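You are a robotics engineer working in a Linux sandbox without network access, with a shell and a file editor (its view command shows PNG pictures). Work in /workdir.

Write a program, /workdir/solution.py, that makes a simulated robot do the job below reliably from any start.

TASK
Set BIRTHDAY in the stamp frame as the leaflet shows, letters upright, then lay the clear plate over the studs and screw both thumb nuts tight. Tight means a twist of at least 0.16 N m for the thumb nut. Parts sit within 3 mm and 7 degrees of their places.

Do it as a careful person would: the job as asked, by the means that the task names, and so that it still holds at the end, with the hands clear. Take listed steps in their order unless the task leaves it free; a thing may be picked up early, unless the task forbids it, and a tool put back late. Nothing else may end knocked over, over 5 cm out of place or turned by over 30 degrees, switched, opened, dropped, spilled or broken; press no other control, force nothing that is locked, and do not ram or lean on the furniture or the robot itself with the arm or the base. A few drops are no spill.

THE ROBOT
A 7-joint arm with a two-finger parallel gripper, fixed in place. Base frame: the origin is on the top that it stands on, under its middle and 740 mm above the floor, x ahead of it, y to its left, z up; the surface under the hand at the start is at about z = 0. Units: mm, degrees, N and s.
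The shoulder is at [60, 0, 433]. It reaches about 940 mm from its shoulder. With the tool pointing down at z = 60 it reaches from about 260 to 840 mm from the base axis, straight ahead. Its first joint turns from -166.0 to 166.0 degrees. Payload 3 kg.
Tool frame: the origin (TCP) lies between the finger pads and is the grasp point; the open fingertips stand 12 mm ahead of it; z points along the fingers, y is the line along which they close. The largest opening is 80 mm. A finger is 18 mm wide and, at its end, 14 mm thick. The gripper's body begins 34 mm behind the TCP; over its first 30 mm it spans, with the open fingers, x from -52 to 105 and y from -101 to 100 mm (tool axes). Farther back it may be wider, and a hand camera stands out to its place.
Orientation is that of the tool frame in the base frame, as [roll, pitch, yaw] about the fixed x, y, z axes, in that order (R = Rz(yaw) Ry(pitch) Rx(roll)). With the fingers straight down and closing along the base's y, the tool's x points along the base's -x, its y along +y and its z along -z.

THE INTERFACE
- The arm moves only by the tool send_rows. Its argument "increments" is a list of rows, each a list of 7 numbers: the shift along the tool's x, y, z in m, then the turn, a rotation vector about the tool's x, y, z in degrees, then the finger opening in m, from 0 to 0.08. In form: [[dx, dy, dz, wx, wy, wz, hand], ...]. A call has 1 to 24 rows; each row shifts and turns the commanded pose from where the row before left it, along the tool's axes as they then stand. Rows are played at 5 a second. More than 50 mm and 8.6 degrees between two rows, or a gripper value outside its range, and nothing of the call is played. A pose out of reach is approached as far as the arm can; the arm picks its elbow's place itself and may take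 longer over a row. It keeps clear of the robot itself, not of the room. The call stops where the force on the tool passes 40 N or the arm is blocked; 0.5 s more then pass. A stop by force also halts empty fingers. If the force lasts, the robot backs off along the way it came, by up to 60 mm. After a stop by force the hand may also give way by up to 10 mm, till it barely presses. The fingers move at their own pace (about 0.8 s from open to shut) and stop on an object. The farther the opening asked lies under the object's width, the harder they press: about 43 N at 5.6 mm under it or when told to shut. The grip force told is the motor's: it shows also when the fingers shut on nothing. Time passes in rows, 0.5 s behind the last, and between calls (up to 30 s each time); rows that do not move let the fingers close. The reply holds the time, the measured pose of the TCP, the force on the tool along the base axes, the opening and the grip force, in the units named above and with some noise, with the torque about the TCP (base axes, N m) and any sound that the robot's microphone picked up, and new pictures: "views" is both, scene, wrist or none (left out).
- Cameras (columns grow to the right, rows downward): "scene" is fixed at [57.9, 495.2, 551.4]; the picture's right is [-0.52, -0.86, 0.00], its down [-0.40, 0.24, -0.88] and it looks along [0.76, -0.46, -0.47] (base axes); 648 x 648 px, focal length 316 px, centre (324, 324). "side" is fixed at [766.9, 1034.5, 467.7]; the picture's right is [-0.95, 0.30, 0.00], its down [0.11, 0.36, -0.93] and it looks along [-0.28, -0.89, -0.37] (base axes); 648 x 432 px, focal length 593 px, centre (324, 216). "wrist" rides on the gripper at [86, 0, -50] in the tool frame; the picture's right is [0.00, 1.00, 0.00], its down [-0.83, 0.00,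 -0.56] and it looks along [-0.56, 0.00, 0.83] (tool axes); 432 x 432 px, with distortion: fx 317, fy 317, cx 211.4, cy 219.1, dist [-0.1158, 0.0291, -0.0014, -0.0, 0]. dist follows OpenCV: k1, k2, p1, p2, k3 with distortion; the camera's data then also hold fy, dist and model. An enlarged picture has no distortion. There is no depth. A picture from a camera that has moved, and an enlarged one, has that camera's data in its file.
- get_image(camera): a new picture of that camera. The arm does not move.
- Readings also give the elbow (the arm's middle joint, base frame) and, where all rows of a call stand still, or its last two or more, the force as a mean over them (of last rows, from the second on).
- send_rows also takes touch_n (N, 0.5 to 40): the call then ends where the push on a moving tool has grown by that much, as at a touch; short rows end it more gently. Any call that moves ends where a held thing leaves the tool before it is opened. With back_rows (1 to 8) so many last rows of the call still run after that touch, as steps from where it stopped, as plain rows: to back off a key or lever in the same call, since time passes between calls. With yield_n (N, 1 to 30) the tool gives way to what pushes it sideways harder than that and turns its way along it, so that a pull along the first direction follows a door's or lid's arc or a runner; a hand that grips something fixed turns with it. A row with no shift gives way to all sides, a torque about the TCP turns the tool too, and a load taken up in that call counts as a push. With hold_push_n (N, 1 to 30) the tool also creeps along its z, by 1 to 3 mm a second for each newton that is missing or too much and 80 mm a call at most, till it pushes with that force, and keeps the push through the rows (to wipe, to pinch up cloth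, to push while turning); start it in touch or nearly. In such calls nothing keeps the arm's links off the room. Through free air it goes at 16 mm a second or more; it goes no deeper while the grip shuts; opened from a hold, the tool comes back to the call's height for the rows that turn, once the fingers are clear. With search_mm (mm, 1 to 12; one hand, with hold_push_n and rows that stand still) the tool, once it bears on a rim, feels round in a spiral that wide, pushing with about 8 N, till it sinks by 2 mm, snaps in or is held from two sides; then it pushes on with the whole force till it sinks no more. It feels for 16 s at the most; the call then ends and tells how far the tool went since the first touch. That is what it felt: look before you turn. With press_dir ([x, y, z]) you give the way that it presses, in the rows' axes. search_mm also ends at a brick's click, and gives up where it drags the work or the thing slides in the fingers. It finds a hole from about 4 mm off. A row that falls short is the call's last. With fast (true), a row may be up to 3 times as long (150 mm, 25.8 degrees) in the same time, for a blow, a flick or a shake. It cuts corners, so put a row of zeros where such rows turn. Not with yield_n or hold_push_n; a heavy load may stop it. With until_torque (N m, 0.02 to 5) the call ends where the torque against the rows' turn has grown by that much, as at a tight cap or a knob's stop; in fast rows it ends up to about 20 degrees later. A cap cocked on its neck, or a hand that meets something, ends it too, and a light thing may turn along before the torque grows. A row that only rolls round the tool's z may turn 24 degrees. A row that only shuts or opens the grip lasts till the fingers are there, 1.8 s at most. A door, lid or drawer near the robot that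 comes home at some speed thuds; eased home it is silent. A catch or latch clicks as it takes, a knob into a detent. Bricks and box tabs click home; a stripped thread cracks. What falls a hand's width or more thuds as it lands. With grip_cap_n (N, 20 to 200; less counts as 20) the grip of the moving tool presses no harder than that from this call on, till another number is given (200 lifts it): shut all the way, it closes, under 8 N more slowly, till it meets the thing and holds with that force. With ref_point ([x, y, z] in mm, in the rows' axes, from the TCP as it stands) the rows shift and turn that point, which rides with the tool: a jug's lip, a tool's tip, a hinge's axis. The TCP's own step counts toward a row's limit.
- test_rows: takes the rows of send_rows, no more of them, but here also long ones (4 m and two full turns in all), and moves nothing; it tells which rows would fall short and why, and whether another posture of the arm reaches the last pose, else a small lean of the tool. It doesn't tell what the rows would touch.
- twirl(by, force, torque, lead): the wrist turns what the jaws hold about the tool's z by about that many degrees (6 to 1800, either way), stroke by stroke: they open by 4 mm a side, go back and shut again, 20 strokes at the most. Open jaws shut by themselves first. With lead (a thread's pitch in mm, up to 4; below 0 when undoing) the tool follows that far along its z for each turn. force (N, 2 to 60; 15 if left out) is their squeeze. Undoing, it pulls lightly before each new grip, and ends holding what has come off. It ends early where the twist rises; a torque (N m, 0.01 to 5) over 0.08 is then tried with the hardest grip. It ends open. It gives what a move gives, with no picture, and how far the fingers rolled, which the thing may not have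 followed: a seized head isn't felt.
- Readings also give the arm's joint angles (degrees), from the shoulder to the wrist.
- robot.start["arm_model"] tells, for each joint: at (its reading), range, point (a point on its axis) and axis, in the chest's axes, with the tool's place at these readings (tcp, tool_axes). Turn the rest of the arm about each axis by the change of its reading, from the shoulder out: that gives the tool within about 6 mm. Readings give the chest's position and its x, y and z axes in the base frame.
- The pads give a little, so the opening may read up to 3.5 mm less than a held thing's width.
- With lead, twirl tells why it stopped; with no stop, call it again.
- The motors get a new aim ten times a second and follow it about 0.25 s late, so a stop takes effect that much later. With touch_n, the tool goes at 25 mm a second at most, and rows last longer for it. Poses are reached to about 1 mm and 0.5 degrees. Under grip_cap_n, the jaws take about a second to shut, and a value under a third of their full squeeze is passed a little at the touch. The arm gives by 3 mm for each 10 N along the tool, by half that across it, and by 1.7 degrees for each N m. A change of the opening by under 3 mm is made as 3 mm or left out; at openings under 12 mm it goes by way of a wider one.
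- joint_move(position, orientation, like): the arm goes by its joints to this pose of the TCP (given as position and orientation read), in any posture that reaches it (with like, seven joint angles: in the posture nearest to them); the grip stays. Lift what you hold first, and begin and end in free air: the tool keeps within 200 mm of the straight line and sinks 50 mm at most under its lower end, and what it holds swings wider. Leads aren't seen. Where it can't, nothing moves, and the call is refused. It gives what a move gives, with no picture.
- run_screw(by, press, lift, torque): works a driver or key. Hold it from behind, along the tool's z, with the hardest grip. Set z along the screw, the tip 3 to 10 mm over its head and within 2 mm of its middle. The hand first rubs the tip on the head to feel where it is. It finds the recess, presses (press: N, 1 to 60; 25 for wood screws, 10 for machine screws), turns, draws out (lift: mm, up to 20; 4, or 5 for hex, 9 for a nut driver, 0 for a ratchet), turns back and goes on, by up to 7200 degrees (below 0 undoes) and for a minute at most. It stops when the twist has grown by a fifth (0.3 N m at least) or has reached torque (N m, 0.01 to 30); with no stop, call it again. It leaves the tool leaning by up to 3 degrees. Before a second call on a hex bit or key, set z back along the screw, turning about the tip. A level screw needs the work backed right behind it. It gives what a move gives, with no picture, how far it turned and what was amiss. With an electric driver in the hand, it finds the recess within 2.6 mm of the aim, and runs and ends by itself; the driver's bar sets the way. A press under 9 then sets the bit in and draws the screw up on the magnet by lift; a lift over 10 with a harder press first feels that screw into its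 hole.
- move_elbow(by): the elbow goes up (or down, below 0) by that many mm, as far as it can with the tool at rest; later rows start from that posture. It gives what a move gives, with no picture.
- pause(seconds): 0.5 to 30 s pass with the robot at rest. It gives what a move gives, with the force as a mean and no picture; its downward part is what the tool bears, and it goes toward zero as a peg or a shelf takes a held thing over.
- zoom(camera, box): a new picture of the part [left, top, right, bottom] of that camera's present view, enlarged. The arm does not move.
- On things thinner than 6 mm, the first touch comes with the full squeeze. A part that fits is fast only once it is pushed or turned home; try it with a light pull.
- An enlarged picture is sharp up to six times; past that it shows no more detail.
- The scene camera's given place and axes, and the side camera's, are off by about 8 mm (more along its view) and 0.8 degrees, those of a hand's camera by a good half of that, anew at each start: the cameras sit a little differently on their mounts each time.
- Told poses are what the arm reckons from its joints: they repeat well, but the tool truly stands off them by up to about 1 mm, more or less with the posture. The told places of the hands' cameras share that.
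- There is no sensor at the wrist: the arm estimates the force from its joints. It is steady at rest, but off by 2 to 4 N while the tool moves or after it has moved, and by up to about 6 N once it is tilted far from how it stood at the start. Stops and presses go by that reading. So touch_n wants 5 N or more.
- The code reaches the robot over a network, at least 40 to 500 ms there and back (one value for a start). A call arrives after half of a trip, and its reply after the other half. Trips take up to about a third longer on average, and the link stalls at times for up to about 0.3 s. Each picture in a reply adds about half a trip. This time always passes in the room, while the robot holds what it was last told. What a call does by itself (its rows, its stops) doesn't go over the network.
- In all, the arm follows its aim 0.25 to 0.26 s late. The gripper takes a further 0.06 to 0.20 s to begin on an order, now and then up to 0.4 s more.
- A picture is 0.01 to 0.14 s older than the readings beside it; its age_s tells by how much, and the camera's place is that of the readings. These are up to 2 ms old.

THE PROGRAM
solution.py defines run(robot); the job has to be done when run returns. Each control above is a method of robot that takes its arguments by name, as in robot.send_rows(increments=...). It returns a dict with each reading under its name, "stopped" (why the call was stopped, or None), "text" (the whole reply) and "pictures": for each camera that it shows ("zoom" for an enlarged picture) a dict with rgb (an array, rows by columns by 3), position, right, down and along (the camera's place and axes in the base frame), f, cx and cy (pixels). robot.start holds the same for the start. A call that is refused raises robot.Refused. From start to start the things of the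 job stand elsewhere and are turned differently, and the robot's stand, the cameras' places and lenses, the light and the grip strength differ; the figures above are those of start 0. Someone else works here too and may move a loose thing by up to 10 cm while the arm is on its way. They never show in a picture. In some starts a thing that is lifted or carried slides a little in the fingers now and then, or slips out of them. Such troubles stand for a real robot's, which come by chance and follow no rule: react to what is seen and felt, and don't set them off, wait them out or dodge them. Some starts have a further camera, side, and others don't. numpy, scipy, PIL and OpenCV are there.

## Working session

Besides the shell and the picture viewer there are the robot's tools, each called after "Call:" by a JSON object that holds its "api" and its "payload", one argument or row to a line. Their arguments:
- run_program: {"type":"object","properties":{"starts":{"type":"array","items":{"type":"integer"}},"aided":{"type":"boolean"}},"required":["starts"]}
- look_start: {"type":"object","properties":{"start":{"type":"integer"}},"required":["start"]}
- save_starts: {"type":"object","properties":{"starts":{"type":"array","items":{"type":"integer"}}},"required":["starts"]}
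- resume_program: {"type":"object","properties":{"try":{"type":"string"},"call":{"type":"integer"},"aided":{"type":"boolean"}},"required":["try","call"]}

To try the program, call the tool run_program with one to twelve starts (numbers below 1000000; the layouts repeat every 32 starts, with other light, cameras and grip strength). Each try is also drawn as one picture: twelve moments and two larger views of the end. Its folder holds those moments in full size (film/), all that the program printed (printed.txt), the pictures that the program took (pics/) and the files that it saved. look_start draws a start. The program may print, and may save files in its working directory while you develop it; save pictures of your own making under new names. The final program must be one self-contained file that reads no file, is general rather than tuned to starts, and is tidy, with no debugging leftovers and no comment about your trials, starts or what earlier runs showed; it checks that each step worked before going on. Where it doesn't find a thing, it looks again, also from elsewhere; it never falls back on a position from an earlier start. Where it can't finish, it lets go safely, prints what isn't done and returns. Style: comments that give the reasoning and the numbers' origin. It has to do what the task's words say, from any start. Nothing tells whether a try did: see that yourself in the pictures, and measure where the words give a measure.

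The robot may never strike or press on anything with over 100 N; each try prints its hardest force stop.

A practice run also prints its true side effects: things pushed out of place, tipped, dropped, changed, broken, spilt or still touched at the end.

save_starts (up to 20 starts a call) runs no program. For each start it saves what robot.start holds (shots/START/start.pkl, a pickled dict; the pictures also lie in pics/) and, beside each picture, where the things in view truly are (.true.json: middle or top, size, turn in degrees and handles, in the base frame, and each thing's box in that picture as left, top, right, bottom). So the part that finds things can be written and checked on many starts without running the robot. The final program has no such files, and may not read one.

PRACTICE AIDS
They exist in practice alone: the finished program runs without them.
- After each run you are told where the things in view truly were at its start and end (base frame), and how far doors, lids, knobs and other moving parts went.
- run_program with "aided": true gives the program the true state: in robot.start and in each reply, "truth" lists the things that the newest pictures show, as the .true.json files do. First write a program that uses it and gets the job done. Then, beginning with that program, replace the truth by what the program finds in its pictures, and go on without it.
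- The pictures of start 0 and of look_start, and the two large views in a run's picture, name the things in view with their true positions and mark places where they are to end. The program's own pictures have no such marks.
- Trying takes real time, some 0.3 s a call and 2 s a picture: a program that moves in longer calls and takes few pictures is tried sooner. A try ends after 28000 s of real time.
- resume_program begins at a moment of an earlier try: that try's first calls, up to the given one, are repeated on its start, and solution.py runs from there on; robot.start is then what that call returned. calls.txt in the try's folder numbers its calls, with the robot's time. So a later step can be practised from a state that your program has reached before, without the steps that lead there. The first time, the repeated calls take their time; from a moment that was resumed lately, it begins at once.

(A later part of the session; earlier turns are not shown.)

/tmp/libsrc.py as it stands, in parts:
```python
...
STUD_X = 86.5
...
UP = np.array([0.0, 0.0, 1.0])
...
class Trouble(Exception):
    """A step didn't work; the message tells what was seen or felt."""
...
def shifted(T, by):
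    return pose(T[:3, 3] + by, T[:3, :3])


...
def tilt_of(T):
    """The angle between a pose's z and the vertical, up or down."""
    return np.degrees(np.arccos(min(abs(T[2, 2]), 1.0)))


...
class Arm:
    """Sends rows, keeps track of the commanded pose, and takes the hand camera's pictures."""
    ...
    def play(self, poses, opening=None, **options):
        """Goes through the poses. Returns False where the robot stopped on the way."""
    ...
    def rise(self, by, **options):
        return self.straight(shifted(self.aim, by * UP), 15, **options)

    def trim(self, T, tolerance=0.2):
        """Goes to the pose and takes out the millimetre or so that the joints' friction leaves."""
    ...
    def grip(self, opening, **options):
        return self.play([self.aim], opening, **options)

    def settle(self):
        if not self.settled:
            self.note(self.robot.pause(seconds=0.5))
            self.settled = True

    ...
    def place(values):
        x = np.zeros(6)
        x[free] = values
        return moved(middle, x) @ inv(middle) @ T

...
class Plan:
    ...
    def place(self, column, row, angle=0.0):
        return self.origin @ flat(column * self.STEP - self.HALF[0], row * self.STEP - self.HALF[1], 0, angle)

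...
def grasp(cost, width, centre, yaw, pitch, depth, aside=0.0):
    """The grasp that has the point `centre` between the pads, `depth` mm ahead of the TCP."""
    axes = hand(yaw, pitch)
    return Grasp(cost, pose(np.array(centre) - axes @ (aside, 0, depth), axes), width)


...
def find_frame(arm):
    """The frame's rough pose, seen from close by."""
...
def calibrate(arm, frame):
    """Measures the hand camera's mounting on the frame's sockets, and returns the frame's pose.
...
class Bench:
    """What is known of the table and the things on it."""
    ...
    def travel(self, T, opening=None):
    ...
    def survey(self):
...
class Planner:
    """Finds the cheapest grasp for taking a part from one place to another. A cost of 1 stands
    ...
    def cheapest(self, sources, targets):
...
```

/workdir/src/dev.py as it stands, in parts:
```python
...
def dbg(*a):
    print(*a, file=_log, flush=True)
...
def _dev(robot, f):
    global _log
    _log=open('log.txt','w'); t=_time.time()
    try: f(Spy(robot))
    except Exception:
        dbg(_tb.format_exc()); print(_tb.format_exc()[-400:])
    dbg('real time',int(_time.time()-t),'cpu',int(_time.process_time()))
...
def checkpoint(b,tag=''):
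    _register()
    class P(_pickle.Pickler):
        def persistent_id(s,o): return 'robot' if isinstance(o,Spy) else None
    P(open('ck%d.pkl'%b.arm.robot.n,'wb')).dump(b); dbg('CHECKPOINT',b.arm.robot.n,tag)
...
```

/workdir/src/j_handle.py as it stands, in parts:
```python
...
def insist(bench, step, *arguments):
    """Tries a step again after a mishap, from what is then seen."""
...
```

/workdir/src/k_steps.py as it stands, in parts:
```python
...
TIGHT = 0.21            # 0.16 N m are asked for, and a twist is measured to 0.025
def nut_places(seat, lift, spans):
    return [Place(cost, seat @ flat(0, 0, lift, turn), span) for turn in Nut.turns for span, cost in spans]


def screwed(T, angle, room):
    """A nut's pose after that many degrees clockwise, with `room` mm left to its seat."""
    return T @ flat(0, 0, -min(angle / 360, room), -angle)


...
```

```bash
cd /workdir && cat src/h_bench.py src/i_plan.py
```

```text
# ---------------------------------------------------------------- keeping track of the parts
WORD = 'BIRTHDAY'
# Six wide views cover the work area round the frame; these are their middles in its axes.
OVERLOOK = ((80, -140), (-140, -140), (-360, -140), (-360, 100), (-140, 100), (80, 100))


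class Bench:
    """What is known of the table and the things on it."""

    def __init__(self, arm, frame):
        self.arm, self.room = arm, Room()
        self.home = frame       # the frame's pose at the start, the numbers at -y
        self.frame = Frame('frame')
        self.filled = set()     # the sockets that hold their pegs
        self.started = {}       # the studs that hold their nuts, and where they were felt
        self.pegs = [Peg(letter) for letter in WORD]
        self.nuts = [Nut('first nut', 'nut'), Nut('second nut', 'nut')]
        self.plate = Plate('plate')
        self.parts = self.pegs + self.nuts + [self.plate]
        self.leads = []         # (paint, point) of patches that may be parts
        self.load = None        # the part in the fingers

    def put(self, part, T):
        """Notes where a part is; None where that isn't known."""
        part.T = T
        if T is not None:
            part.last = apply(T, part.points.mean(0))
        self.room.put(part.name, [] if T is None else part.boxes())

    def travel(self, T, opening=None):
        arm = self.arm
        load = self.load and apply(self.load.held, self.load.points)
        gap = arm.gap if self.load else max(arm.gap, opening or 0)
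        if not arm.follow(self.room.route(arm.aim, T, gap, load) + [T], opening):
            raise Trouble('the arm was stopped: ' + arm.stop)
        if norm(arm.T[:3, 3] - T[:3, 3]) > 4 or norm(turn_between(arm.T, T)) > 3:
            arm.note(arm.robot.move_elbow(by=80))
            dbg('   fell short', arm.T[:3, 3] - T[:3, 3], turn_between(arm.T, T))

    def overlook(self, roll=0.0, shift=0.0):
        """Wide pictures of the whole work area, from above the leaflet's height."""
        arm, views = self.arm, []
        arm.straight(reachable(at_height(arm.aim, max(arm.aim[2, 3], 330))), 40)
        for x, y in OVERLOOK:
            point = apply(self.home, (x + shift, y - abs(shift), -FRAME_TOP))
            T = reachable(looking_at(point, hand(azimuth(point) - roll, 15), 400, 28), 25)
            # The wall stands some 380 mm behind the frame.
            T = reachable(shifted(T, -self.home[:3, 1] * max(apply(inv(self.home), T[:3, 3])[1] - 200, 0)))
            if arm.swing(T):
                views.append(arm.picture())
        if len(views) < 3:
            raise Trouble('the arm was stopped on its look round')
        return views

    def survey(self):
        views = self.overlook()
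        # The table in front of the frame is mostly bare, so its colour tells the camera's cast.
        patches = [view.flatten(self.home @ pose((-80, -140, -FRAME_TOP)), (200, 70), 4) for view in views]
        table = np.vstack([image[shown] for image, shown in patches]) + 1.0
        table = table[table.max(1) < 250]
        self.arm.gain[:] = TABLE_COLOUR / np.median(table / table[:, 1:2], 0)
        self.furnish(Plan(views, self.home))
        self.note_leads(views)
        # Parts that stand upright are known by their marks, so these are settled first.
        for fallen, part in itertools.product((False, True), self.parts):
            self.follow_leads(part, 0, fallen)

    def furnish(self, plan):
        """Fills the room with what stands round the frame."""
        room, floor = self.room, at_height(self.home, 0)
        room.put('holder', [block(floor, 236, 68, 13), block(floor, 223, 57, HOLDER_RIM),
                            block(floor, 279, 24, 8), block(floor, 267, 10, 11)])
        self.put(self.frame, self.home)
        rack, board, leaflet = plan.wooden(RACK_SIZE), plan.wooden(BOARD_SIZE), plan.leaflet()
        if rack is not None:
            # The two spare pegs stand in it.
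            room.put('rack', [block(rack, *RACK_SIZE)])
            room.put('spares', [block(rack @ pose((*at, 0)), 22, 28, 39) for at in ((0, 33), (-40, -33))])
        if board is not None:
            # The plate comes on two rails.
            room.put('board', [block(board, *BOARD_SIZE)] + [block(board @ pose((x, 0, 0)), 16, 60, 18) for x in (-115, 5)])
            self.plate.last = apply(board, (-55, 0, 21))
        if leaflet is None:
            raise Trouble('the leaflet is not to be seen, so the hand cannot keep clear of it')
        # Another kit's leaflet leans beside it, and the wall is right behind their tops.
        lean = leaflet @ pose(turn=rot('x', -np.degrees(np.arctan2(LEAFLET_DEPTH, LEAFLET_HEIGHT))))
        length = np.hypot(LEAFLET_DEPTH, LEAFLET_HEIGHT)
        room.put('leaflets', [box(lean, (-LEAFLET_WIDTH / 2 - 10, -3, 0), (LEAFLET_WIDTH / 2 + 10, 200, length)),
                              box(lean, (LEAFLET_WIDTH / 2 + 40, -20, 0), (900, 200, length))])
        room.put('wall', [box(leaflet, (-2000, LEAFLET_DEPTH, 0), (2000, 900, 2000))], edges=False)
        # Whatever isn't bare table beyond the frame's right end belongs to the other kit.
        bare, seen = plan.bare()
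        rows, columns = np.nonzero(cv2.morphologyEx((seen & ~bare).astype(np.uint8), cv2.MORPH_OPEN, np.ones((17, 17))))
        points = plan.points(columns, rows)
        local = apply(inv(floor), points)
        other = (local[:, 0] > 185) & (local[:, 1] > -120) & (room.distance(points, set(room.things) - {'stand'}) > 70)
        if other.any():
            room.put('other kit', [box(floor, (*local[other, :2].min(0) - 5, 0), (700, 300, 62))])
        rows, columns = np.nonzero(cv2.erode(cv2.medianBlur(bare.astype(np.uint8), 21), np.ones((31, 31)), borderValue=0)[::8, ::8])
        self.bare = plan.points(8 * columns, 8 * rows)

    def foreign(self, point):
        """Whether a patch of paint there belongs to a leaflet, the other kit or a spare peg."""
        names = set(self.room.things)
        return (self.room.distance(point, names - {'leaflets', 'wall', 'stand'})[0] < 0
                or 'other kit' in names and self.room.distance(point, names - {'other kit'})[0] < 0
                or 'spares' in names and self.room.distance(point, names - {'spares'})[0] < 2)

    def note_leads(self, views):
        """Gathers the patches of paint in wide pictures; those that more of them show come first."""
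        groups = []
        for view, paint in itertools.product(views, PAINT):
            for point, _ in paint_spots(view, paint):
                if self.foreign(point) or radius(point) > 950:
                    continue
                same = [points for kind, points in groups if kind == paint and norm(points[0] - point) < 25]
                same[0].append(point) if same else groups.append((paint, [point]))
        self.leads = [(paint, np.median(points, 0)) for paint, points in sorted(groups, key=lambda g: -len(g[1]))]
        dbg('leads', [(k, len(p), apply(inv(self.home), p[0])[:2].astype(int).tolist()) for k, p in groups])

    def taken(self, point, slack):
        """Whether a known peg or nut is at that point."""
        return any(part.T is not None and norm((part.last - point)[:2]) < slack for part in self.pegs + self.nuts)

    def viewpoint(self, point, distance, attempt):
        """A clear pose over the point; each attempt looks from another side."""
        rolls = np.roll((0, -90, 90, -170), -attempt)
        for roll in rolls:
            T = vantage(point, roll, distance, 27, 135)
            if self.room.clearance(T, self.arm.gap) > 20:
                return T
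        return vantage(point, 0, 400, 27)

    def recognise(self, part, point, fallen=True):
        """The part's pose from an enlarged picture round the point, or None."""
        view = self.arm.zoom(point, part.reach)
        if view is None:
            return None
        floors = self.room.floors(point, 16)
        if part is self.plate:
            # It lies on its rails, or else on whatever is under it.
            for top in [24.0] + [floor + 6 for floor in floors]:
                T = find_plate(view, pose(view.on_level(view.project(point), top)), 45)
                T = on_floor(view, T, top, 4.5)
                if T is not None:
                    return T
            return None
        for floor in floors:
            T = part.upright(view, point, floor)
            if T is not None:
                return T
        # Brass and yellow paint are alike, so the better fit decides what lies there.
        rival = {'R': self.nuts[0], 'nut': self.pegs[2]}.get(part.paint)
        if not fallen or part.spot(view, point) is None \
                or rival and any(rival.upright(view, point, floor) is not None for floor in floors):
            return None
        fits = [(kind, *kind.fallen(view, mask, floor)) for kind in (part, rival) if kind
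                for mask in [kind.spot(view, point)] if mask is not None for floor in floors]
        kind, T, score = max(fits, key=lambda fit: fit[2])
        dbg('   fallen', part.name, [(k.name, float(round(s, 2)), round(tilt_of(T))) for k, T, s in fits])
        keep('fallen%d' % self.arm.robot.n, (part.name, plain(view), point, floors, T))
        return T if kind is part and score > 0 else None

    def scan(self, point, attempt, fallen, distance=240):
        """Looks down on the point and notes the missing parts round it."""
        self.travel(self.viewpoint(point, distance, attempt))
        view = self.arm.picture()
        for part in self.pegs + self.nuts:
            spots = [p for p, _ in paint_spots(view, part.paint)] if part.T is None and part is not self.load else []
            # Glare can bleach a part's top, so the point itself is tried, too.
            spots += [p for paint, p in self.leads if part.T is None and paint == part.paint and norm(p - point) < 5
                      and all(norm(p - q) > 20 for q in spots)]
            for spot in sorted(spots, key=lambda p: norm(p - point)):
                if norm(spot - point) > 0.6 * distance or self.foreign(spot) or self.taken(spot, 16) \
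                        or not view.shows(view.project(spot), 25):
                    continue
                T = self.recognise(part, spot, fallen)
                if T is not None and not self.taken(apply(T, part.points.mean(0)), 12):
                    self.put(part, T)
                    dbg('found', part.name, T[:3, 3], round(yaw_of(T)), round(tilt_of(T)))
                    break

    def follow_leads(self, part, attempt, fallen=True):
        """Looks where the part was last and where its paint showed."""
        if part.T is not None:
            return
        if part is self.plate:
            return self.look_for_plate(attempt)
        if part.last is not None:
            self.scan(part.last, attempt, fallen, 300)
        for paint, point in self.leads:
            if part.T is None and paint == part.paint and not self.taken(point, 20):
                self.scan(point, attempt, fallen)

    def look_for_plate(self, attempt):
        plate = self.plate
        points = [] if plate.last is None else [plate.last]
        if attempt:
            points += [apply(self.home, (x, y, -20)) for x, y in OVERLOOK]
        for point in points:
            self.travel(self.viewpoint(point, 300, attempt))
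            view = self.arm.picture()
            for T in (find_plate(view, pose((*point[:2], top)), 130) for top in (24, 6)):
                T = None if T is None else self.recognise(plate, T[:3, 3])
                if T is not None:
                    dbg('found plate', T[:3, 3], yaw_of(T))
                    return self.put(plate, T)

    def find(self, part):
        for attempt in range(4):
            if attempt and part.T is None and part is not self.plate:
                self.note_leads(self.overlook((0, 0, -70, 60)[attempt], (0, 0, 70, -70)[attempt]))
            self.follow_leads(part, attempt)
        if part.T is None:
            raise Trouble('the %s is not to be seen' % part.name)

    def free_spot(self, part, size):
        """A place on the bare table, well within reach, with room for the hand round it."""
        but = ('table', part.name)
        room = np.minimum(self.room.distance(self.bare + 10 * UP, but), size + 90)
        cost = -3 * room + np.array([2 * max(abs(radius(p) - 520) - 60, 0) + 0.2 * norm(p - part.last) for p in self.bare])
        if not len(cost) or room[cost.argmin()] < size + 25:
            raise Trouble('there is no free place on the table')
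        return self.bare[cost.argmin()]


# ---------------------------------------------------------------- choosing grasps
# A place is a part's pose with a cost, and the angle that it is to be turned there, clockwise.
# A stance is the hand's pose and opening for one place.
Place = collections.namedtuple('Place', 'cost T span', defaults=[0])
Stance = collections.namedtuple('Stance', 'cost place tool opening')
Move = collections.namedtuple('Move', 'cost grasp start end')


def worst(measure, tools, *arguments):
    """The highest of the measure's answers for these poses, or None if one of them is None."""
    answers = list(itertools.takewhile(lambda answer: answer is not None, (measure(T, *arguments) for T in tools)))
    return max(answers) if len(answers) == len(tools) else None


class Planner:
    """Finds the cheapest grasp for taking a part from one place to another. A cost of 1 stands
    for a lean of 40 degrees, or for 3 mm of clearance where 5 are wanted."""

    def __init__(self, room, part, grasps=None):
        self.room, self.part, self.but = room, part, (part.name,)
        self.grasps = grasps or part.grasps
        self.known = {}

    def strain(self, tool):
        """The cost of a pose for the arm, or None where it can't be had."""
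        # Leaning by more than 53 degrees, the hand's body would be on the table.
        if tool[2, 2] > -0.6:
            return None
        spare = min(reserve(tool), reserve(shifted(tool, self.part.hover * UP)))
        roll = lean_and_roll(tool)[1]
        margin = min(roll - ROLL_RANGE[0], ROLL_RANGE[1] - roll)
        if spare < 0 or margin < 0:
            return None
        return tilt_of(tool) / 40 + max(15 - spare, 0) / 20 + max(20 - margin, 0) / 40

    def crowding(self, tool, width):
        """The cost of what stands round the hand and the opening that goes with it, or None."""
        best = None
        for play, cost in ((6, 0.0), (3, 0.6)):
            opening = width + 2 * play
            # The fingertips may come close to what is under them, but want room at their sides.
            clear = self.room.clearance(shifted(tool, 3 * UP), opening, self.but)
            if clear < 0.5 or min(self.room.clearance(tool, gap, self.but) for gap in (opening, width)) < 0.7:
                continue
            cost += max(5 - clear, 0) / 2
            if best is None or cost < best[0]:
                best = cost, opening
            if cost < 0.6:
                break
        return best

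    def options(self, places):
        """For each grasp, its stances at these places by the arm's cost alone, cheapest first."""
        key = id(places)
            table = {}
            for place in places:
                turned = np.array([place.T @ flat(0, 0, 0, -a) for a in np.arange(0, place.span + 1, 22.5)])
                for k, grip in enumerate(self.grasps):
                    tools = turned @ grip.tool
                    strain = worst(self.strain, tools)
                    if strain is not None:
                        table.setdefault(k, []).append((place.cost + strain, place, tools))
            self.known[key] = places, {k: sorted(rows, key=lambda r: r[0]) for k, rows in table.items()}, {}
        return self.known[key][1:]

    def stance(self, k, places):
        table, stances = self.options(places)
        if k not in stances:
            best = None
            for cost, place, tools in table.get(k, ()):
                if best and cost >= best.cost:
                    break
                crowding = worst(self.crowding, tools, self.grasps[k].width)
                if crowding and (best is None or cost + crowding[0] < best.cost):
                    best = Stance(cost + crowding[0], place, tools[0], crowding[1])
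            stances[k] = best
        return stances[k]

    def cheapest(self, sources, targets):
        starts, ends = self.options(sources)[0], self.options(targets)[0]
        grasps, best = self.grasps, None
        for least, k in sorted((grasps[k].cost + starts[k][0][0] + ends[k][0][0], k) for k in starts if k in ends):
            if best and least >= best.cost:
                break
            start = self.stance(k, sources)
            end = start and self.stance(k, targets)
            if end and (best is None or grasps[k].cost + start.cost + end.cost < best.cost):
                best = Move(grasps[k].cost + start.cost + end.cost, grasps[k], start, end)
        return best

    def alike(self, T, cost=0.0):
        return [Place(cost, T @ flat(0, 0, 0, turn)) for turn in self.part.turns]

    def stages(self, at):
        """The ways to stand the part at that point of the table, and the ways to lay it there."""
        part, outward = self.part, azimuth(at)
        return ([self.alike(part.standing(rot('z', outward + yaw), at)) for yaw in range(0, 360 // len(part.turns), 30)],
                [self.alike(part.standing(rot('z', outward + yaw) @ axes, at)) for axes in part.lying for yaw in range(0, 360, 90)])

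    def plan(self, goals, spot):
        """The next move, and whether it ends at a goal. If no one grasp suits both ends, the part
        is first stood on the table at `spot()`, or, failing that, laid there."""
        part = self.part
        here = self.alike(part.T)
        direct = self.cheapest(here, goals)
        if direct and direct.cost < 4.5:
            return direct, True
        upright, lying = self.stages(spot())
        best = self.by_way_of(here, upright, goals)
        # A second grasp takes time and is one more chance for a slip.
        if direct and (best is None or direct.cost < best[0] + 1):
            return direct, True
        if best is None:
            best = self.by_way_of(here, lying, sum(upright[::2], []))
        if best is None:
            raise Trouble('the %s cannot be gripped where it is' % part.name)
        return best[1], False

    def by_way_of(self, here, stages, goals):
        ways = []
        for stage in stages:
            first = self.cheapest(here, stage)
            second = first and self.cheapest(stage, goals)
            if second:
                ways.append((first.cost + second.cost, first))
        return min(ways, key=lambda way: way[0], default=None)
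```

```bash
cd /workdir && cat src/j_handle.py src/k_steps.py src/dev.py src/x_p1.py src/x_t.py build.sh lg.sh truth.py
```

```text
# ---------------------------------------------------------------- picking up and putting down
def pick(bench, part, move):
    """Grips the part and lifts it a little."""
    arm, start, width = bench.arm, move.start, move.grasp.width
    bench.travel(shifted(start.tool, part.hover * UP), start.opening)
    # Someone may have moved it while the arm was on its way.
    bench.put(part, bench.recognise(part, part.last))
    if part.T is None:
        raise Trouble('the %s is not where it was' % part.name)
    T = min((part.T @ flat(0, 0, 0, turn) for turn in part.turns), key=lambda T: norm(turn_between(T, start.place.T)))
    dbg('   seen off', T[:3, 3] - start.place.T[:3, 3], turn_between(start.place.T, T))
    if norm(T[:3, 3] - start.place.T[:3, 3]) > 5 or norm(turn_between(T, start.place.T)) > 8:
        raise Trouble('the %s has moved' % part.name)
    tool = T @ move.grasp.tool
    # From 22 mm up the fingertips still clear the part.
    if not arm.trim(shifted(tool, 22 * UP), 0.4):
        raise Trouble('the hand met something over the ' + part.name)
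    depth = arm.T[2, 3] - tool[2, 3]
    short = depth - arm.feel_down(depth, 8, (depth - 2, depth))
    if short > 3:
        bench.put(part, None)
        raise Trouble('the fingers met something %.0f mm short of the %s' % (short, part.name))
    arm.grip(0, grip_cap_n=part.squeeze)
    bench.put(part, None)
    # The pads give, so that the opening reads up to 3.5 mm less than the width.
    if not width - 3.6 < arm.gap < width + 2:
        arm.grip(start.opening)
        raise Trouble('the fingers closed to %.1f mm on the %s' % (arm.gap, part.name))
    # Closing, the pads centre the part and square it; the rest stays as it was seen.
    nominal = inv(move.grasp.tool)
    off = inv(arm.T) @ T @ move.grasp.tool
    part.held = pose(off[:3, 3] * (1, 0, 1), rot('y', turn_between(np.eye(4), off)[1])) @ nominal
    part.width, bench.load = width, part
    dbg('   gripped', part.name, 'off', off[:3, 3], turn_between(np.eye(4), off), 'gap', arm.gap)
    if not arm.rise(15):
        raise Trouble('the %s did not come up: %s' % (part.name, arm.stop))


def has_slid(bench):
    """Looks how the part sits in the fingers now, and notes it."""
    arm, part = bench.arm, bench.load
    if arm.gap < part.width - 4.5:
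        raise Trouble('the %s has left the fingers' % part.name)
    view = arm.zoom(apply(arm.T @ part.held, part.points), 9)
    held, met = part.fit_held(view, arm.T, part.held)
    middle = apply(part.held, part.bodies[0].mean(0))
    shift, ray = apply(held, part.bodies[0].mean(0)) - middle, unit(middle - CAMERA)
    pivot = turn_between(np.eye(4), held @ inv(part.held))[1]
    # The picture is good to 0.3 mm across its ray and 1.5 mm along it, and to a degree or two.
    slid = met > 0.6 and (abs(np.cross(ray, shift)[1]) > 1.1 or abs(shift @ ray) > 4 or abs(pivot) > part.steady)
    dbg('   held', part.name, 'across %.2f y %.2f ray %.2f pivot %.1f met %.2f' % (np.cross(ray, shift)[1], shift[1], shift @ ray, pivot, met), 'SLID' if slid else '')
    keep('held%d' % arm.robot.n, (part.name, plain(view), arm.T, part.held, held, arm.gap))
    if slid:
        part.held = shifted(held, -np.clip(shift @ ray, -1.2, 1.2) * ray - (0, shift[1], 0))
    # The pads centre the part, so what shows beside their middle is the camera's own error.
    if met > 0.75 and abs(shift[1]) < 0.8:
        part.held = shifted(part.held, (0, shift[1], 0))
    return slid


def stance_as_held(bench, places):
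    part = bench.load
    return Planner(bench.room, part, [Grasp(0, inv(part.held), part.width)]).stance(0, places)


def carry(bench, end, places, height):
    """Brings the held part over its place. If it slides on the way, the stance is chosen anew."""
    for _ in range(4):
        bench.travel(shifted(end.place.T @ inv(bench.load.held), height * UP))
        if not has_slid(bench):
            return end
        end = stance_as_held(bench, places)
        if end is None:
            break
    raise Trouble('the %s has slid too far in the fingers' % bench.load.name)


def let_go(bench, opening):
    arm, part = bench.arm, bench.load
    part.last = apply(arm.T @ part.held, part.points.mean(0))
    arm.grip(opening)
    bench.load = None


def put_down(bench, end):
    """Stands the held part on the table."""
    arm, part = bench.arm, bench.load
    bench.travel(shifted(end.place.T @ inv(part.held), 45 * UP))
    has_slid(bench)
    tool = end.place.T @ inv(part.held)
    if not arm.straight(shifted(tool, 8 * UP), 12, 1):
        raise Trouble('the %s met something on its way down' % part.name)
    arm.feel_down(arm.T[2, 3] - tool[2, 3] + 0.7, 6, (0, 10))
    let_go(bench, end.opening)
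    bench.put(part, end.place.T)
    arm.rise(30)


def fetch(bench, part, goals, grasps=None):
    """Gets the part into the fingers with a grasp that suits one of the goals. Returns the stance there."""
    for _ in range(4):
        bench.find(part)
        move, final = Planner(bench.room, part, grasps).plan(goals, lambda: bench.free_spot(part, part.reach))
        dbg('MOVE', part.name, 'final' if final else 'stage', 'cost %.1f' % move.cost, 'width', move.grasp.width,
            'tool in part', move.grasp.tool[:3, 3], 'lean %d %d' % (tilt_of(move.start.tool), tilt_of(move.end.tool)),
            'start %.1f end %.1f place %.1f' % (move.start.cost, move.end.cost, move.end.place.cost), 'cpu %d' % _time.process_time())
        pick(bench, part, move)
        if final:
            return move.end
        put_down(bench, move.end)
    raise Trouble('the %s did not stay as it was put down' % part.name)


def recover(bench):
    """Frees the hand after a mishap: what it still holds goes to a free place on the table."""
    arm, part = bench.arm, bench.load
    if part and arm.gap < part.width - 4.5:
        part.last = np.array([*arm.T[:2, 3], 15.0])
        bench.load = part = None
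    if not part:
        arm.grip(max(arm.opening, arm.gap + 6 * (arm.opening == 0)))
    arm.rise(max(100 - arm.T[2, 3], 10))
    if part:
        upright, lying = Planner(bench.room, part).stages(bench.free_spot(part, part.reach))
        end = stance_as_held(bench, sum(upright, [])) or stance_as_held(bench, sum(lying, []))
        if end is None:
            raise Trouble('the %s cannot be put down as it is held' % part.name)
        put_down(bench, end)


def insist(bench, step, *arguments):
    """Tries a step again after a mishap, from what is then seen."""
    for attempt in range(8):
        try:
            if attempt:
                recover(bench)
            return step(bench, *arguments)
        except Trouble as trouble:
            dbg('TROUBLE', trouble)
            last = trouble
    raise last


# ---------------------------------------------------------------- the pegs
SEATED = 12.5   # a seated peg's top over the frame's
# Places to try round the aim, nearest first, along and across the camera's way. The camera judges
# across it better.
FEELS = ((0, 0), (0.8, 0), (-0.8, 0), (0, 0.7), (0, -0.7), (1.5, 0), (-1.5, 0), (0.9, 0.8), (-0.9, -0.8),
         (0.9, -0.8), (-0.9, 0.8))


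def socket(frame, k, lift=0.0):
    return frame @ pose((SOCKET_X[k], 0, SEATED + lift))


def measure_frame(bench, x, half=35.0):
    """The frame's pose as seen from here, `half` mm either way from the point x along it. It has
    0.5 mm of play in its holder, and the arm's own error changes with its posture."""
    arm, T = bench.arm, bench.frame.T
    view = arm.zoom(apply(T, [(x - half, 0, 0), (x + half, 0, 0)]), 26)
    if view is None:
        return T
    if bench.load not in (None, bench.plate):
        view.hidden |= view.outline(apply(arm.T @ bench.load.held, bench.load.points * 1.08))
    keep('frame%d' % arm.robot.n, (plain(view), T, set(bench.filled), list(bench.started)))
    fitted, met = refit_frame(view, T, bench.filled, bench.started, LEVEL)
    shift = apply(fitted, (x, 0, 0)) - apply(T, (x, 0, 0))
    dbg('   frame at', x, shift @ T[:3, :3], '%.2f met %.2f' % (yaw_of(inv(T) @ fitted), met))
    if met < 0.5 or norm(shift) > 3:
        return T
    # A short piece of it doesn't tell its turn.
    return fitted if half > 80 else shifted(T, shift)


def feel_in(bench, tool, above, enough, deep, scale=1.0):
    """Lowers the held part into a hole. `tool` is the hand's pose at the first possible touch; the
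    part is in once it is `enough` mm lower, and may go `deep` mm lower. Returns how far it went."""
    arm = bench.arm
    along = unit(tool[:3, 0] * (1, 1, 0))
    for a, b in FEELS:
        aim = shifted(tool, above * UP + scale * (a * along + b * np.cross(UP, along)))
        if not arm.trim(aim):
            raise Trouble('the %s met something on its way: %s' % (bench.load.name, arm.stop))
        before = arm.T[:3, 3] - aim[:3, 3]
        arm.feel_down(arm.T[2, 3] - tool[2, 3] + deep, 7, (0, above + 3))
        depth = tool[2, 3] - arm.T[2, 3]
        dbg('   feel', (a, b), 'before', before, 'after', (arm.T[:3, 3] - aim[:3, 3])[:2], 'depth %.1f' % depth, arm.reply['wrist_force'])
        if arm.gap < bench.load.width - 4.5:
            raise Trouble('the %s has left the fingers' % bench.load.name)
        if depth > enough:
            return depth
        arm.rise(above + depth)
    raise Trouble('the %s does not go in' % bench.load.name)


def height_over(view, T, seat):
    """How far a part that is seen at T stands over its seat, or None if it isn't on the seat's
    axis. The height is where the camera's ray to it passes that axis."""
    if T is None:
        return None
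    ray = T[:3, 3] - view.eye
    nearest = view.eye + ray * ((seat[:3, 3] - view.eye)[:2] @ ray[:2]) / (ray[:2] @ ray[:2])
    dbg('   height', nearest - seat[:3, 3], 'free', T[:3, 3] - seat[:3, 3])
    return nearest[2] - seat[2, 3] if norm((nearest - seat[:3, 3])[:2]) < 3 and norm(nearest - T[:3, 3]) < 8 else None


def looks(bench, point, distance=170):
    """Gives the caller a turn to look from where the hand is, and then from three other sides:
    glare bleaches a part from one side only."""
    yield
    for attempt in range(3):
        bench.travel(bench.viewpoint(point, distance, attempt))
        yield


def peg_height(bench, k):
    """How far the peg stands over its seat; None if it isn't upright in its socket."""
    seat = socket(bench.frame.T, k)
    for _ in looks(bench, seat[:3, 3]):
        view = bench.arm.zoom(seat[:3, 3] + 4 * UP, 24)
        T = view and read_letter(view, WORD[k], seat[:3, 3], 14)
        height = height_over(view, T, seat)
        if height is not None and abs(wrap(yaw_of(T) - yaw_of(seat))) < 12:
            return height
    return None


def set_peg(bench, k):
    arm, peg = bench.arm, bench.pegs[k]
    # Where the fingers would meet a neighbour, the peg is let go higher and drops the last bit.
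    goals = [Place(lift / 8, socket(bench.frame.T, k, lift)) for lift in (0, 5, 11)]
    end = carry(bench, fetch(bench, peg, goals), goals, 40)
    frame = measure_frame(bench, SOCKET_X[k])
    # The tip is 33 mm under the top; the stem's shoulder comes 1.5 mm after it.
    entry = 33 - SEATED
    lift = apply(inv(socket(bench.frame.T, k)), end.place.T[:3, 3])[2]
    feel_in(bench, socket(frame, k, entry) @ inv(peg.held), 2.5, 6, entry - lift)
    let_go(bench, end.opening)
    arm.rise(50)
    height = peg_height(bench, k)
    if height is None or height > 2.5:
        raise Trouble('the %s is not seated' % peg.name)
    bench.put(peg, socket(bench.frame.T, k))
    bench.filled.add(k)


# ---------------------------------------------------------------- the plate
LAID = COLLAR_TOP + 6   # the plate's top over the frame's


def lay_plate(bench):
    arm, plate = bench.arm, bench.plate
    goals = [Place(0, bench.frame.T @ flat(0, 0, LAID, turn)) for turn in plate.turns]
    end = carry(bench, fetch(bench, plate, goals), goals, 30)
    seat = measure_frame(bench, 0, 105) @ inv(bench.frame.T) @ end.place.T
    entry = STUD_TOP - COLLAR_TOP
    # Its holes take the studs' tips from 2 mm off. Caught on one stud, it sinks half way.
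    feel_in(bench, shifted(seat, entry * UP) @ inv(plate.held), 3, entry - 2.5, entry + 1, 2)
    let_go(bench, end.opening)
    arm.rise(70)
    for _ in looks(bench, end.place.T[:3, 3], 240):
        view = arm.zoom(apply(end.place.T, plate.points), 10)
        T, met = fit_plate(view, end.place.T, ALL, (4.0, 2.0, 1.0))
        off = apply(inv(end.place.T) @ T, [(-STUD_X, 0, 0), (STUD_X, 0, 0)]) - [(-STUD_X, 0, 0), (STUD_X, 0, 0)]
        dbg('   laid', off.ravel(), 'met %.2f' % met)
        keep('laid%d' % arm.robot.n, (plain(view), end.place.T))
        if met > 0.5 and abs(off).max() < 3:
            return bench.put(plate, end.place.T)
    raise Trouble('the plate does not lie flat over both studs')


# ---------------------------------------------------------------- the nuts
HOME = LAID + 14        # a tight nut's top over the frame's
TRAVEL = 6.1            # from where the stud's tip takes it; the thread's pitch is 1 mm
TIGHT = 0.21            # 0.16 N m are asked for, and a twist is measured to 0.025


def nut_places(seat, lift, spans):
    return [Place(cost, seat @ flat(0, 0, lift, turn), span) for turn in Nut.turns for span, cost in spans]


def screwed(T, angle, room):
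    """A nut's pose after that many degrees clockwise, with `room` mm left to its seat."""
    return T @ flat(0, 0, -min(angle / 360, room), -angle)


def start_nut(bench, nut, x):
    """Sets the nut on the stud's tip and turns it till the thread holds it."""
    arm = bench.arm
    goals = nut_places(bench.frame.T @ pose((x, 0, HOME)), TRAVEL, ((90, 0), (45, 0.7)))
    end = carry(bench, fetch(bench, nut, goals), goals, 20)
    tip = pose(apply(measure_frame(bench, x), (x, 0, STUD_TOP + 14)), end.place.T[:3, :3])
    # The nut's boss first feels the tip's height, 5 mm beside the bore. The bore takes the tip from
    # 1.4 mm off, and the nut then sinks by 2.3 mm.
    tool = tip @ inv(nut.held)
    arm.trim(shifted(tool, 3 * UP + 5 * tool[:3, 1]), 0.5)
    arm.feel_down(6, 7, (0, 6))
    dbg('   tip felt', arm.T[2, 3] - tool[2, 3], arm.stop)
    if arm.stop:
        tool = at_height(tool, arm.T[2, 3])
    arm.rise(tool[2, 3] + 2.5 - arm.T[2, 3])
    feel_in(bench, tool, 2, 1.6, 4.5, 1.4)
    # A third of a millimetre keeps a push of 1 N on it.
    T = shifted(pose((arm.T @ nut.held)[:3, 3], tip[:3, :3]), -0.3 * UP)
    arm.play([screwed(T, a, TRAVEL) @ inv(nut.held) for a in np.arange(7.5, end.place.span + 1, 7.5)])
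    let_go(bench, end.opening)
    arm.rise(50)
    return T[:2, 3]


def nut_height(bench, seat):
    """How far a nut stands over this seat; None if there is none on the stud."""
    for _ in looks(bench, seat[:3, 3]):
        view = bench.arm.zoom(seat[:3, 3] + 3 * UP, 24)
        height = view and height_over(view, upright_nut(view, seat[:3, 3] + 3 * UP, 8), seat)
        if height is not None:
            return height
    return None


def released_twist(arm, axis, opening):
    """Opens the fingers and returns the twist that they held. The told torque drifts by 0.2 N m
    as the arm moves, but is steady while only the fingers do."""
    twists = []
    for _ in range(2):
        arm.settle()
        lever = (arm.T[:3, 3] - axis) / 1000
        twists.append(arm.reply['moment'][2] + np.cross(lever, arm.reply['wrist_force'])[2])
        arm.grip(opening)
    return twists[0] - twists[1]


def tighten_nut(bench, nut, seat, left):
    """Screws the nut down the `left` mm to its seat, stroke by stroke.

    The pads serve as a clutch: they ride up the nut's knurls at about 0.14 N m when they squeeze
    with 20 N, and at 0.29 N m with 38 N, which the thread bears. The opening tells when they do."""
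    arm = bench.arm
    planner = Planner(bench.room, nut, [grip for grip in nut.grasps if grip.tool[2, 2] < -0.6])
    places = nut_places(seat, 0, ((180, 0), (135, 0.2), (90, 0.5), (45, 1.5)))
    way = planner.cheapest(places, places)
    if way is None:
        raise Trouble('the hand has no room to turn the ' + nut.name)
    stance, squeeze = way.start, 38
    angles = np.arange(0, stance.place.span + 1, 7.5)
    dbg('STROKES span', stance.place.span, 'lean %d' % tilt_of(stance.tool), 'tool in part', way.grasp.tool[:3, 3], 'opening', stance.opening, 'cost %.1f' % stance.cost, 'cpu %d' % _time.process_time())
    bench.travel(shifted(stance.tool, (left + 22) * UP), stance.opening)
    # Two turns are to spare, in case the thread took late.
    while left > -2:
        tools = [screwed(shifted(stance.place.T, max(left, 0) * UP), a, max(left, 0)) @ way.grasp.tool for a in angles]
        if not arm.trim(tools[0], 0.5):
            raise Trouble('the hand met something at the ' + nut.name)
        running = left > stance.place.span / 360
        F0=np.array(arm.reply['wrist_force'])
        arm.grip(0, grip_cap_n=20 if running else squeeze)
        Fc=arm.reply['wrist_force']-F0
        gaps = [arm.gap]
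        for part in [tools[1:]] if running else [[T] for T in tools[1:]]:
            if not 20 < arm.gap < 25 or not arm.play(part):
                raise Trouble('the %s does not turn as it should; the opening is %.1f mm' % (nut.name, arm.gap))
            left -= len(part) * 7.5 / 360
            gaps.append(arm.gap)
            if not running and arm.gap > min(gaps) + 0.25:
                break
        F1=np.array(arm.reply['wrist_force'])
        twist = released_twist(arm, seat[:3, 3], stance.opening)
        dbg('   stroke left %.2f' % left, 'twist %.2f' % twist, gaps, 'close', Fc, 'open', F1-arm.reply['wrist_force'])
        if not running and gaps[-1] > min(gaps) + 0.25:
            if twist > TIGHT:
                arm.rise(50)
                return twist
            squeeze += 3
        done = len(tools) - 1 if running else len(gaps) - 1
        arm.play(tools[done::-1])
    raise Trouble('the %s does not get tight' % nut.name)


def screw_nut(bench, nut, x):
    seat = bench.frame.T @ pose((x, 0, HOME))
    if x not in bench.started:
        bench.started[x] = start_nut(bench, nut, x)
    seat[:2, 3] = bench.started[x]
    height = nut_height(bench, seat)
    if height is None:
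        del bench.started[x]
        bench.put(nut, None)
        raise Trouble('the %s is not on its stud' % nut.name)
    bench.put(nut, seat)
    # The height is seen to about 1 mm.
    twist = tighten_nut(bench, nut, seat, np.clip(height + 1, 0, TRAVEL - 0.3))
    height = nut_height(bench, seat)
    if height is None or height > 2:
        raise Trouble('the %s is tight, but not down on the plate' % nut.name)
    return twist


# ---- development harness
import pickle as _pickle, time as _time, traceback as _tb
np.set_printoptions(precision=2, suppress=True, linewidth=170)
_log = None
def dbg(*a):
    print(*a, file=_log, flush=True)
def _short(r):
    keys=('clock','position','orientation','wrist_force','moment','finger_gap','finger_force','joint angles','elbow','chest position','chest axes','mean force')
    ex=[l[:150] for l in r['text'].split('\n') if l.split(':')[0] not in keys and not l.startswith(('joints allow','stopped in'))]
    return f"t{r['clock']} p{r['position']} o{r['orientation']} F{r['wrist_force']} Mz{r['moment'][2]} g{r['finger_gap']}/{r['finger_force']} q{[int(q) for q in r['joint angles']]} {(r['stopped'] or '')[:110]} {ex or ''}"
class Spy:
    def __init__(s, robot): s._r=robot; s.start=robot.start; s.Refused=robot.Refused; s.n=0; s.truth={}; s.last=[]
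    def __getattr__(s, name):
        def call(**k):
            r=getattr(s._r,name)(**k); s.n+=1
            if r.get('truth'): s.last=r['truth']
            for t in r.get('truth',[]): s.truth[t['name']]=t
            if 'clock' in r: dbg('   .',s.n,name[:5],len(k.get('increments',[])),{a:b for a,b in k.items() if a!='increments'} or '',_short(r))
            elif name=='test_rows': dbg('   .',s.n,name,r['text'][:300])
            else: dbg('   .',s.n,name)
            return r
        return call
def _dev(robot, f):
    global _log
    _log=open('log.txt','w'); t=_time.time()
    try: f(Spy(robot))
    except Exception:
        dbg(_tb.format_exc()); print(_tb.format_exc()[-400:])
    dbg('real time',int(_time.time()-t),'cpu',int(_time.process_time()))
def keep(name, obj):
    _pickle.dump(obj, open(name+'.pkl','wb'))
def plain(v):
    return dict(vars(v))
def _register():
    import sys,types
    m=types.ModuleType(Bench.__module__); m.__dict__.update(globals()); sys.modules[Bench.__module__]=m
def checkpoint(b,tag=''):
    _register()
    class P(_pickle.Pickler):
        def persistent_id(s,o): return 'robot' if isinstance(o,Spy) else None
    P(open('ck%d.pkl'%b.arm.robot.n,'wb')).dump(b); dbg('CHECKPOINT',b.arm.robot.n,tag)
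def restore(robot,f):
    class U(_pickle.Unpickler):
        def persistent_load(s,p): return robot
        def find_class(s,m,n): return globals()[n] if n in globals() and m.split('.')[0] not in('numpy','scipy','collections') else super().find_class(m,n)
    b=U(open('/workdir/runs/'+f,'rb')).load(); robot.n=int(f.split('ck')[-1][:-4]); return b

def job(robot):
    arm=Arm(robot)
    b=Bench(arm,calibrate(arm,find_frame(arm)))
    b.survey()
    checkpoint(b,'survey')
    for k in range(8): insist(b,set_peg,k); checkpoint(b,k)
    print('done',robot.n,arm.reply['clock'])
def run(robot): _dev(robot,job)

def job(robot):
    b=restore(robot,CK); b.started={}; b.arm.aim=b.arm.T
    insist(b,lay_plate); checkpoint(b,'plate')
    for nut,x in zip(b.nuts,(STUD_X,-STUD_X)):
        dbg('TWIST',screw_nut(b,nut,x)); checkpoint(b,'nut')
CK='016_start10/ck284.pkl'
def run(robot): _dev(robot,job)
#!/bin/bash
# build.sh x_file : dev build
cd /workdir; cat src/[a-m]_*.py src/dev.py src/$1.py > solution.py; python3 -c "import ast;ast.parse(open('solution.py').read())"
#!/bin/bash
# lg.sh dir [width]: the log without call lines
grep -vE '^   \. |cam-tool|seen off|gripped|CHECKPOINT|   plan ' /workdir/runs/$1/log.txt | cut -c1-${2:-170}
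import json,pickle,glob,numpy as np
def things(s):
    T={}
    for f in glob.glob(f'/workdir/shots/{s%32}/pics/*.true.json'):
        for t in json.load(open(f))['things']:
            T[(t['name'],tuple(t['centre']))]=t
    return list(T.values())
def frame(s):
    T={t['name']:t for t in things(s)}
    if 'stamp frame' in T: t=T['stamp frame']; return np.array(t['centre'][:2]),t['yaw'],True
    if 'letter rack' in T:
        t=T['letter rack']; a=np.radians(round(t['yaw']/45)*45); u=np.array([np.cos(a),np.sin(a)]); v=np.array([-u[1],u[0]])
        return np.array(t['centre'][:2])+280*u+15*v,np.degrees(a),False
    return None,None,False
```

```bash
cd /workdir && ./lg.sh 024_start10 200 | grep -E "STROKES|stroke|TWIST" | cut -c1-150 | head -60; cat tab.txt | head -40
```

```text
STROKES span 90 lean 25 tool in part [-3.8   0.    3.16] opening 35 cost 1.7 cpu 4
   stroke left 5.55 twist -0.01 [21.8, 21.8] close [-0.2  0.2  0. ] open [1.  3.1 0.5]
   stroke left 5.30 twist -0.02 [21.8, 21.8] close [ 0.1 -0.6  0.4] open [ 4.1  3.6 -0.3]
   stroke left 5.05 twist 0.20 [21.8, 21.8] close [1.2 0.5 1.4] open [ 4.   5.2 -0.8]
   stroke left 4.80 twist 0.00 [21.8, 21.8] close [ 0.1 -0.1  0.3] open [4.8 4.8 0.2]
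   stroke left 4.55 twist 0.05 [21.8, 21.8] close [-0.2  0.1  0.3] open [1.4 4.3 0.9]
   stroke left 4.30 twist -0.01 [21.8, 21.8] close [ 0.  -0.1  0.2] open [ 2.2  2.2 -0.6]
   stroke left 4.05 twist 0.09 [21.8, 21.8] close [-0.2  0.   0.2] open [ 0.8  2.6 -1. ]
   stroke left 3.80 twist -0.25 [21.8, 21.8] close [ 0.5  0.7 -0.2] open [2.2 4.2 1.3]
   stroke left 3.55 twist -0.12 [21.8, 21.8] close [ 0.2 -0.1  0.3] open [ 1.8  2.4 -0.4]
   stroke left 3.30 twist 0.03 [21.8, 21.8] close [ 0.1  0.2 -0.1] open [ 5.   2.7 -0.2]
   stroke left 3.05 twist -0.24 [21.8, 21.8] close [0.4 0.3 0.1] open [2.6 2.9 0.9]
   stroke left 2.80 twist 0.12 [21.6, 21.6] close [0.1 0.  0.1] open [ 2.4  1.9 -1.4]
   stroke left 2.55 twist -0.08 [21.8, 21.8] close [0.1 0.4 0. ] open [2.6 3.4 0.7]
   stroke left 2.30 twist 0.02 [21.6, 21.6] close [ 0.1 -0.2 -0.3] open [-0.4  1.2  0.2]
   stroke left 2.05 twist 0.07 [21.8, 21.8] close [0.6 0.6 1.2] open [4.5 0.3 0.4]
   stroke left 1.80 twist 0.04 [21.8, 21.8] close [-0.2 -0.4  0.5] open [ 2.8  4.4 -0.4]
   stroke left 1.55 twist -0.08 [21.8, 21.8] close [-0.3 -0.1 -0.1] open [ 2.3  2.6 -0.6]
   stroke left 1.30 twist -0.00 [21.6, 21.8] close [-0.4  0.  -0.2] open [ 5.1  5.  -0.3]
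   stroke left 1.05 twist -0.22 [21.8, 21.8] close [0.3 0.4 0.1] open [2.9 4.7 0.1]
   stroke left 0.80 twist 0.13 [21.8, 21.8] close [0.7 1.1 1.9] open [ 3.2  2.5 -0.4]
   stroke left 0.55 twist 0.08 [21.8, 21.8] close [-0.1  0.6  1.3] open [ 3.5  3.1 -0.2]
   stroke left 0.30 twist 0.19 [21.6, 21.6] close [-0.2 -0.1  0.4] open [ 2.   3.3 -0.1]
   stroke left 0.05 twist -0.09 [21.8, 21.8] close [ 0.7 -0.1 -0.4] open [4.5 4.7 0.8]
   stroke left -0.12 twist 0.22 [21.6, 21.6, 21.6, 21.6, 21.6, 21.6, 21.6, 21.8, 22.6] close [-0.6  1.6  0.1] open [ 0.   0.4 -0.3]
TWIST 0.22061403127295487
    dbg('TWIST',screw_nut(b,nut,x)); checkpoint(b,'nut')
== 0 [537.5, -156.8, 251.5] [180.0, 0.0, 180.0] ['scene', 'wrist', 'side'] scene [ 57.9 495.2 551.4] 315.6 wf 317.0
    birthday stamp leaflet [772.0, -41.0, 133.0] r=773 -135.0  [420.0, 193.0, 265.0]
    blue letter peg [530.0, 421.0, 17.0] r=676 -137.0  [16.0, 22.0, 33.0]
    clamp board [568.0, 48.0, 9.0] r=570 -133.0  [360.0, 75.0, 18.0]
    clear clamp plate [606.0, 88.0, 21.0] r=612 -133.0  [200.0, 30.0, 6.0]
    green letter peg [790.0, 189.0, 17.0] r=812 -31.0  [16.0, 22.0, 33.0]
    orange letter peg [495.0, 351.0, 17.0] r=606 -50.0  [16.0, 22.0, 33.0]
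    pink letter peg [674.0, 459.0, 17.0] r=815 179.0  [16.0, 22.0, 33.0]
    purple letter peg [727.0, 193.0, 17.0] r=752 21.0  [16.0, 22.0, 33.0]
    red letter peg [853.0, 228.0, 17.0] r=882 -176.0  [16.0, 22.0, 33.0]
    stamp frame [444.0, 83.0, 34.0] r=451 -135.0  [210.0, 44.0, 43.0]
    teal letter peg [847.0, 283.0, 17.0] r=893 136.0  [16.0, 22.0, 33.0]
    thumb nut [488.0, -91.0, 16.0] r=496 -128.0  [24.0, 24.0, 14.0]
    thumb nut [657.0, 27.0, 7.0] r=657 111.0  [24.0, 24.0, 14.0]
    yellow letter peg [475.0, 306.0, 17.0] r=565 -20.0  [16.0, 22.0, 33.0]
== 1 [547.0, 32.8, 312.8] [180.0, 0.0, -180.0] ['scene', 'wrist', 'side'] scene [225.  494.4 548.9] 298.4 wf 317.0
    birthday stamp leaflet [717.0, -22.0, 133.0] r=717 -136.0  
    blue letter peg [444.0, 435.0, 17.0] r=621 157.0  
    clamp board [553.0, 87.0, 9.0] r=559 -135.0  
    clear clamp plate [592.0, 126.0, 21.0] r=605 -135.0  
    green letter peg [456.0, 515.0, 17.0] r=687 -23.0  
    grey letter peg [580.0, 271.0, 23.0] r=640 -134.0  
    letter rack [556.0, 294.0, 9.0] r=628 -134.0  
    orange letter peg [612.0, 246.0, 17.0] r=659 -64.0  
    pink letter peg [696.0, 289.0, 17.0] r=753 -148.0  
    purple letter peg [593.0, 455.0, 17.0] r=747 -68.0  
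    red letter peg [398.0, 333.0, 17.0] r=518 -150.0  
    stamp frame [373.0, 83.0, 34.0] r=382 -135.0  
    teal letter peg [675.0, 315.0, 17.0] r=744 36.0  
    thumb nut [298.0, -64.0, 7.0] r=304 59.0  
    thumb nut [602.0, 49.0, 7.0] r=603 -76.0  
    yellow letter peg [397.0, 245.0, 17.0] r=466 101.0  
== 2 [448.1, 335.4, 334.2] [-180.0, 0.0, -180.0] ['scene', 'wrist', 'side'] scene [ 55.2 500.9 707.1] 276.9 wf 317.0
    birthday stamp leaflet [481.0, 369.0, 133.0] r=606 -90.0  
    blue letter peg [124.0, 474.0, 10.0] r=489 2.0 80 
    clamp board [319.0, 451.0, 9.0] r=552 -90.0  
    clear clamp plate [319.0, 506.0, 21.0] r=598 -90.0  
    green letter peg [76.0, 686.0, 17.0] r=690 122.0  
    orange letter peg [96.0, 338.0, 17.0] r=351 120.0  
    pink letter peg [5.0, 634.0, 17.0] r=634 36.0  
```

```bash
cd /workdir && python3 - <<'E'
import re
p='src/k_steps.py'; s=open(p).read()
a=s.index('def released_twist'); b=s.index('def screw_nut')
new='''def released(arm, axis, opening):
    """Opens the fingers and returns the force and the twist that they held. The told ones drift by
    4 N and 0.2 N m as the arm moves, but are steady while only the fingers do."""
    loads = []
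    for _ in range(2):
        arm.settle()
        force, lever = arm.reply['wrist_force'], (arm.T[:3, 3] - axis) / 1000
        loads.append(np.r_[force, arm.reply['moment'][2] + np.cross(lever, force)[2]])
        arm.grip(opening)
    held = loads[0] - loads[1]
    return held[:3], held[3]


def tighten_nut(bench, nut, seat, left):
    """Screws the nut down the `left` mm to its seat, stroke by stroke.

    The pads serve as a clutch: they ride up the nut's knurls at about 0.14 N m when they squeeze
    with 20 N, and at 0.29 N m with 38 N, which the thread bears. The opening tells when they do."""
    arm = bench.arm
    way = strokes(bench, nut, seat)
    if way is None:
        raise Trouble('the hand has no room to turn the ' + nut.name)
    stance, span = way.start, way.start.place.span
    squeeze, drift = 38, np.zeros(3)
    dbg('STROKES span', span, 'lean %d' % tilt_of(stance.tool), 'tool in part', way.grasp.tool[:3, 3], 'opening', stance.opening, 'cost %.1f' % stance.cost, 'cpu %d' % _time.process_time())
    bench.travel(shifted(stance.tool, (left + 22) * UP), stance.opening)
    # Two turns are to spare, in case the thread took late.
    while left > -2:
        room = max(left, 0)
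        tools = [shifted(screwed(shifted(stance.place.T, room * UP), a, room) @ way.grasp.tool, drift * a / span)
                 for a in np.arange(0, span + 1, 7.5)]
        if not arm.trim(tools[0], 0.5):
            raise Trouble('the hand met something at the ' + nut.name)
        running = left > span / 360
        arm.grip(0, grip_cap_n=20 if running else squeeze)
        gaps = [arm.gap]
        for part in [tools[1:]] if running else [[T] for T in tools[1:]]:
            if not 20 < arm.gap < 25 or not arm.play(part):
                raise Trouble('the %s does not turn as it should; the opening is %.1f mm' % (nut.name, arm.gap))
            left -= len(part) * 7.5 / 360
            gaps.append(arm.gap)
            if not running and arm.gap > min(gaps) + 0.25:
                break
        force, twist = released(arm, seat[:3, 3], stance.opening)
        dbg('   stroke left %.2f' % left, 'twist %.2f' % twist, gaps, 'open', force, 'drift', drift)
        if running:
            # The arm strays from its told way by up to 1 mm, and 7 N from the side would tip the
            # frame in its holder. So the next stroke gives way by half of the arm's 0.15 mm a newton.
            drift = np.clip(drift + 0.075 * force * (1, 1, 0), -1.5, 1.5)
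        elif gaps[-1] > min(gaps) + 0.25:
            if twist > TIGHT:
                arm.rise(50)
                return twist
            squeeze = min(squeeze + 3, 44)
        done = len(tools) - 1 if running else len(gaps) - 1
        arm.play(tools[done::-1])
    raise Trouble('the %s does not get tight' % nut.name)


'''
s=s[:a]+new+s[b:]
s=s.replace('''def start_nut(''','''def strokes(bench, nut, seat):
    """The grasp and the stance for turning a nut on that seat, or None. Long strokes save time."""
    places = nut_places(seat, 0, ((180, 0), (135, 0.2), (90, 0.5), (45, 1.5)))
    return Planner(bench.room, nut, [grip for grip in nut.grasps if grip.tool[2, 2] < -0.6]).cheapest(places, places)


def start_nut(''')
open(p,'w').write(s)
E
cat > src/x_all.py <<'E'

def job(robot):
    arm=Arm(robot)
    b=Bench(arm,calibrate(arm,find_frame(arm)))
    b.survey()
    checkpoint(b,'survey')
    for k in range(8): insist(b,set_peg,k)
    checkpoint(b,'pegs')
    insist(b,lay_plate); checkpoint(b,'plate')
    for nut,x in zip(b.nuts,(STUD_X,-STUD_X)):
        dbg('TWIST',insist(b,screw_nut,nut,x)); checkpoint(b,'nut')
    arm.rise(80)
    print('done',robot.n,arm.reply['clock'])
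def run(robot): _dev(robot,job)
E
./build.sh x_all
```

```text
(no output)
```

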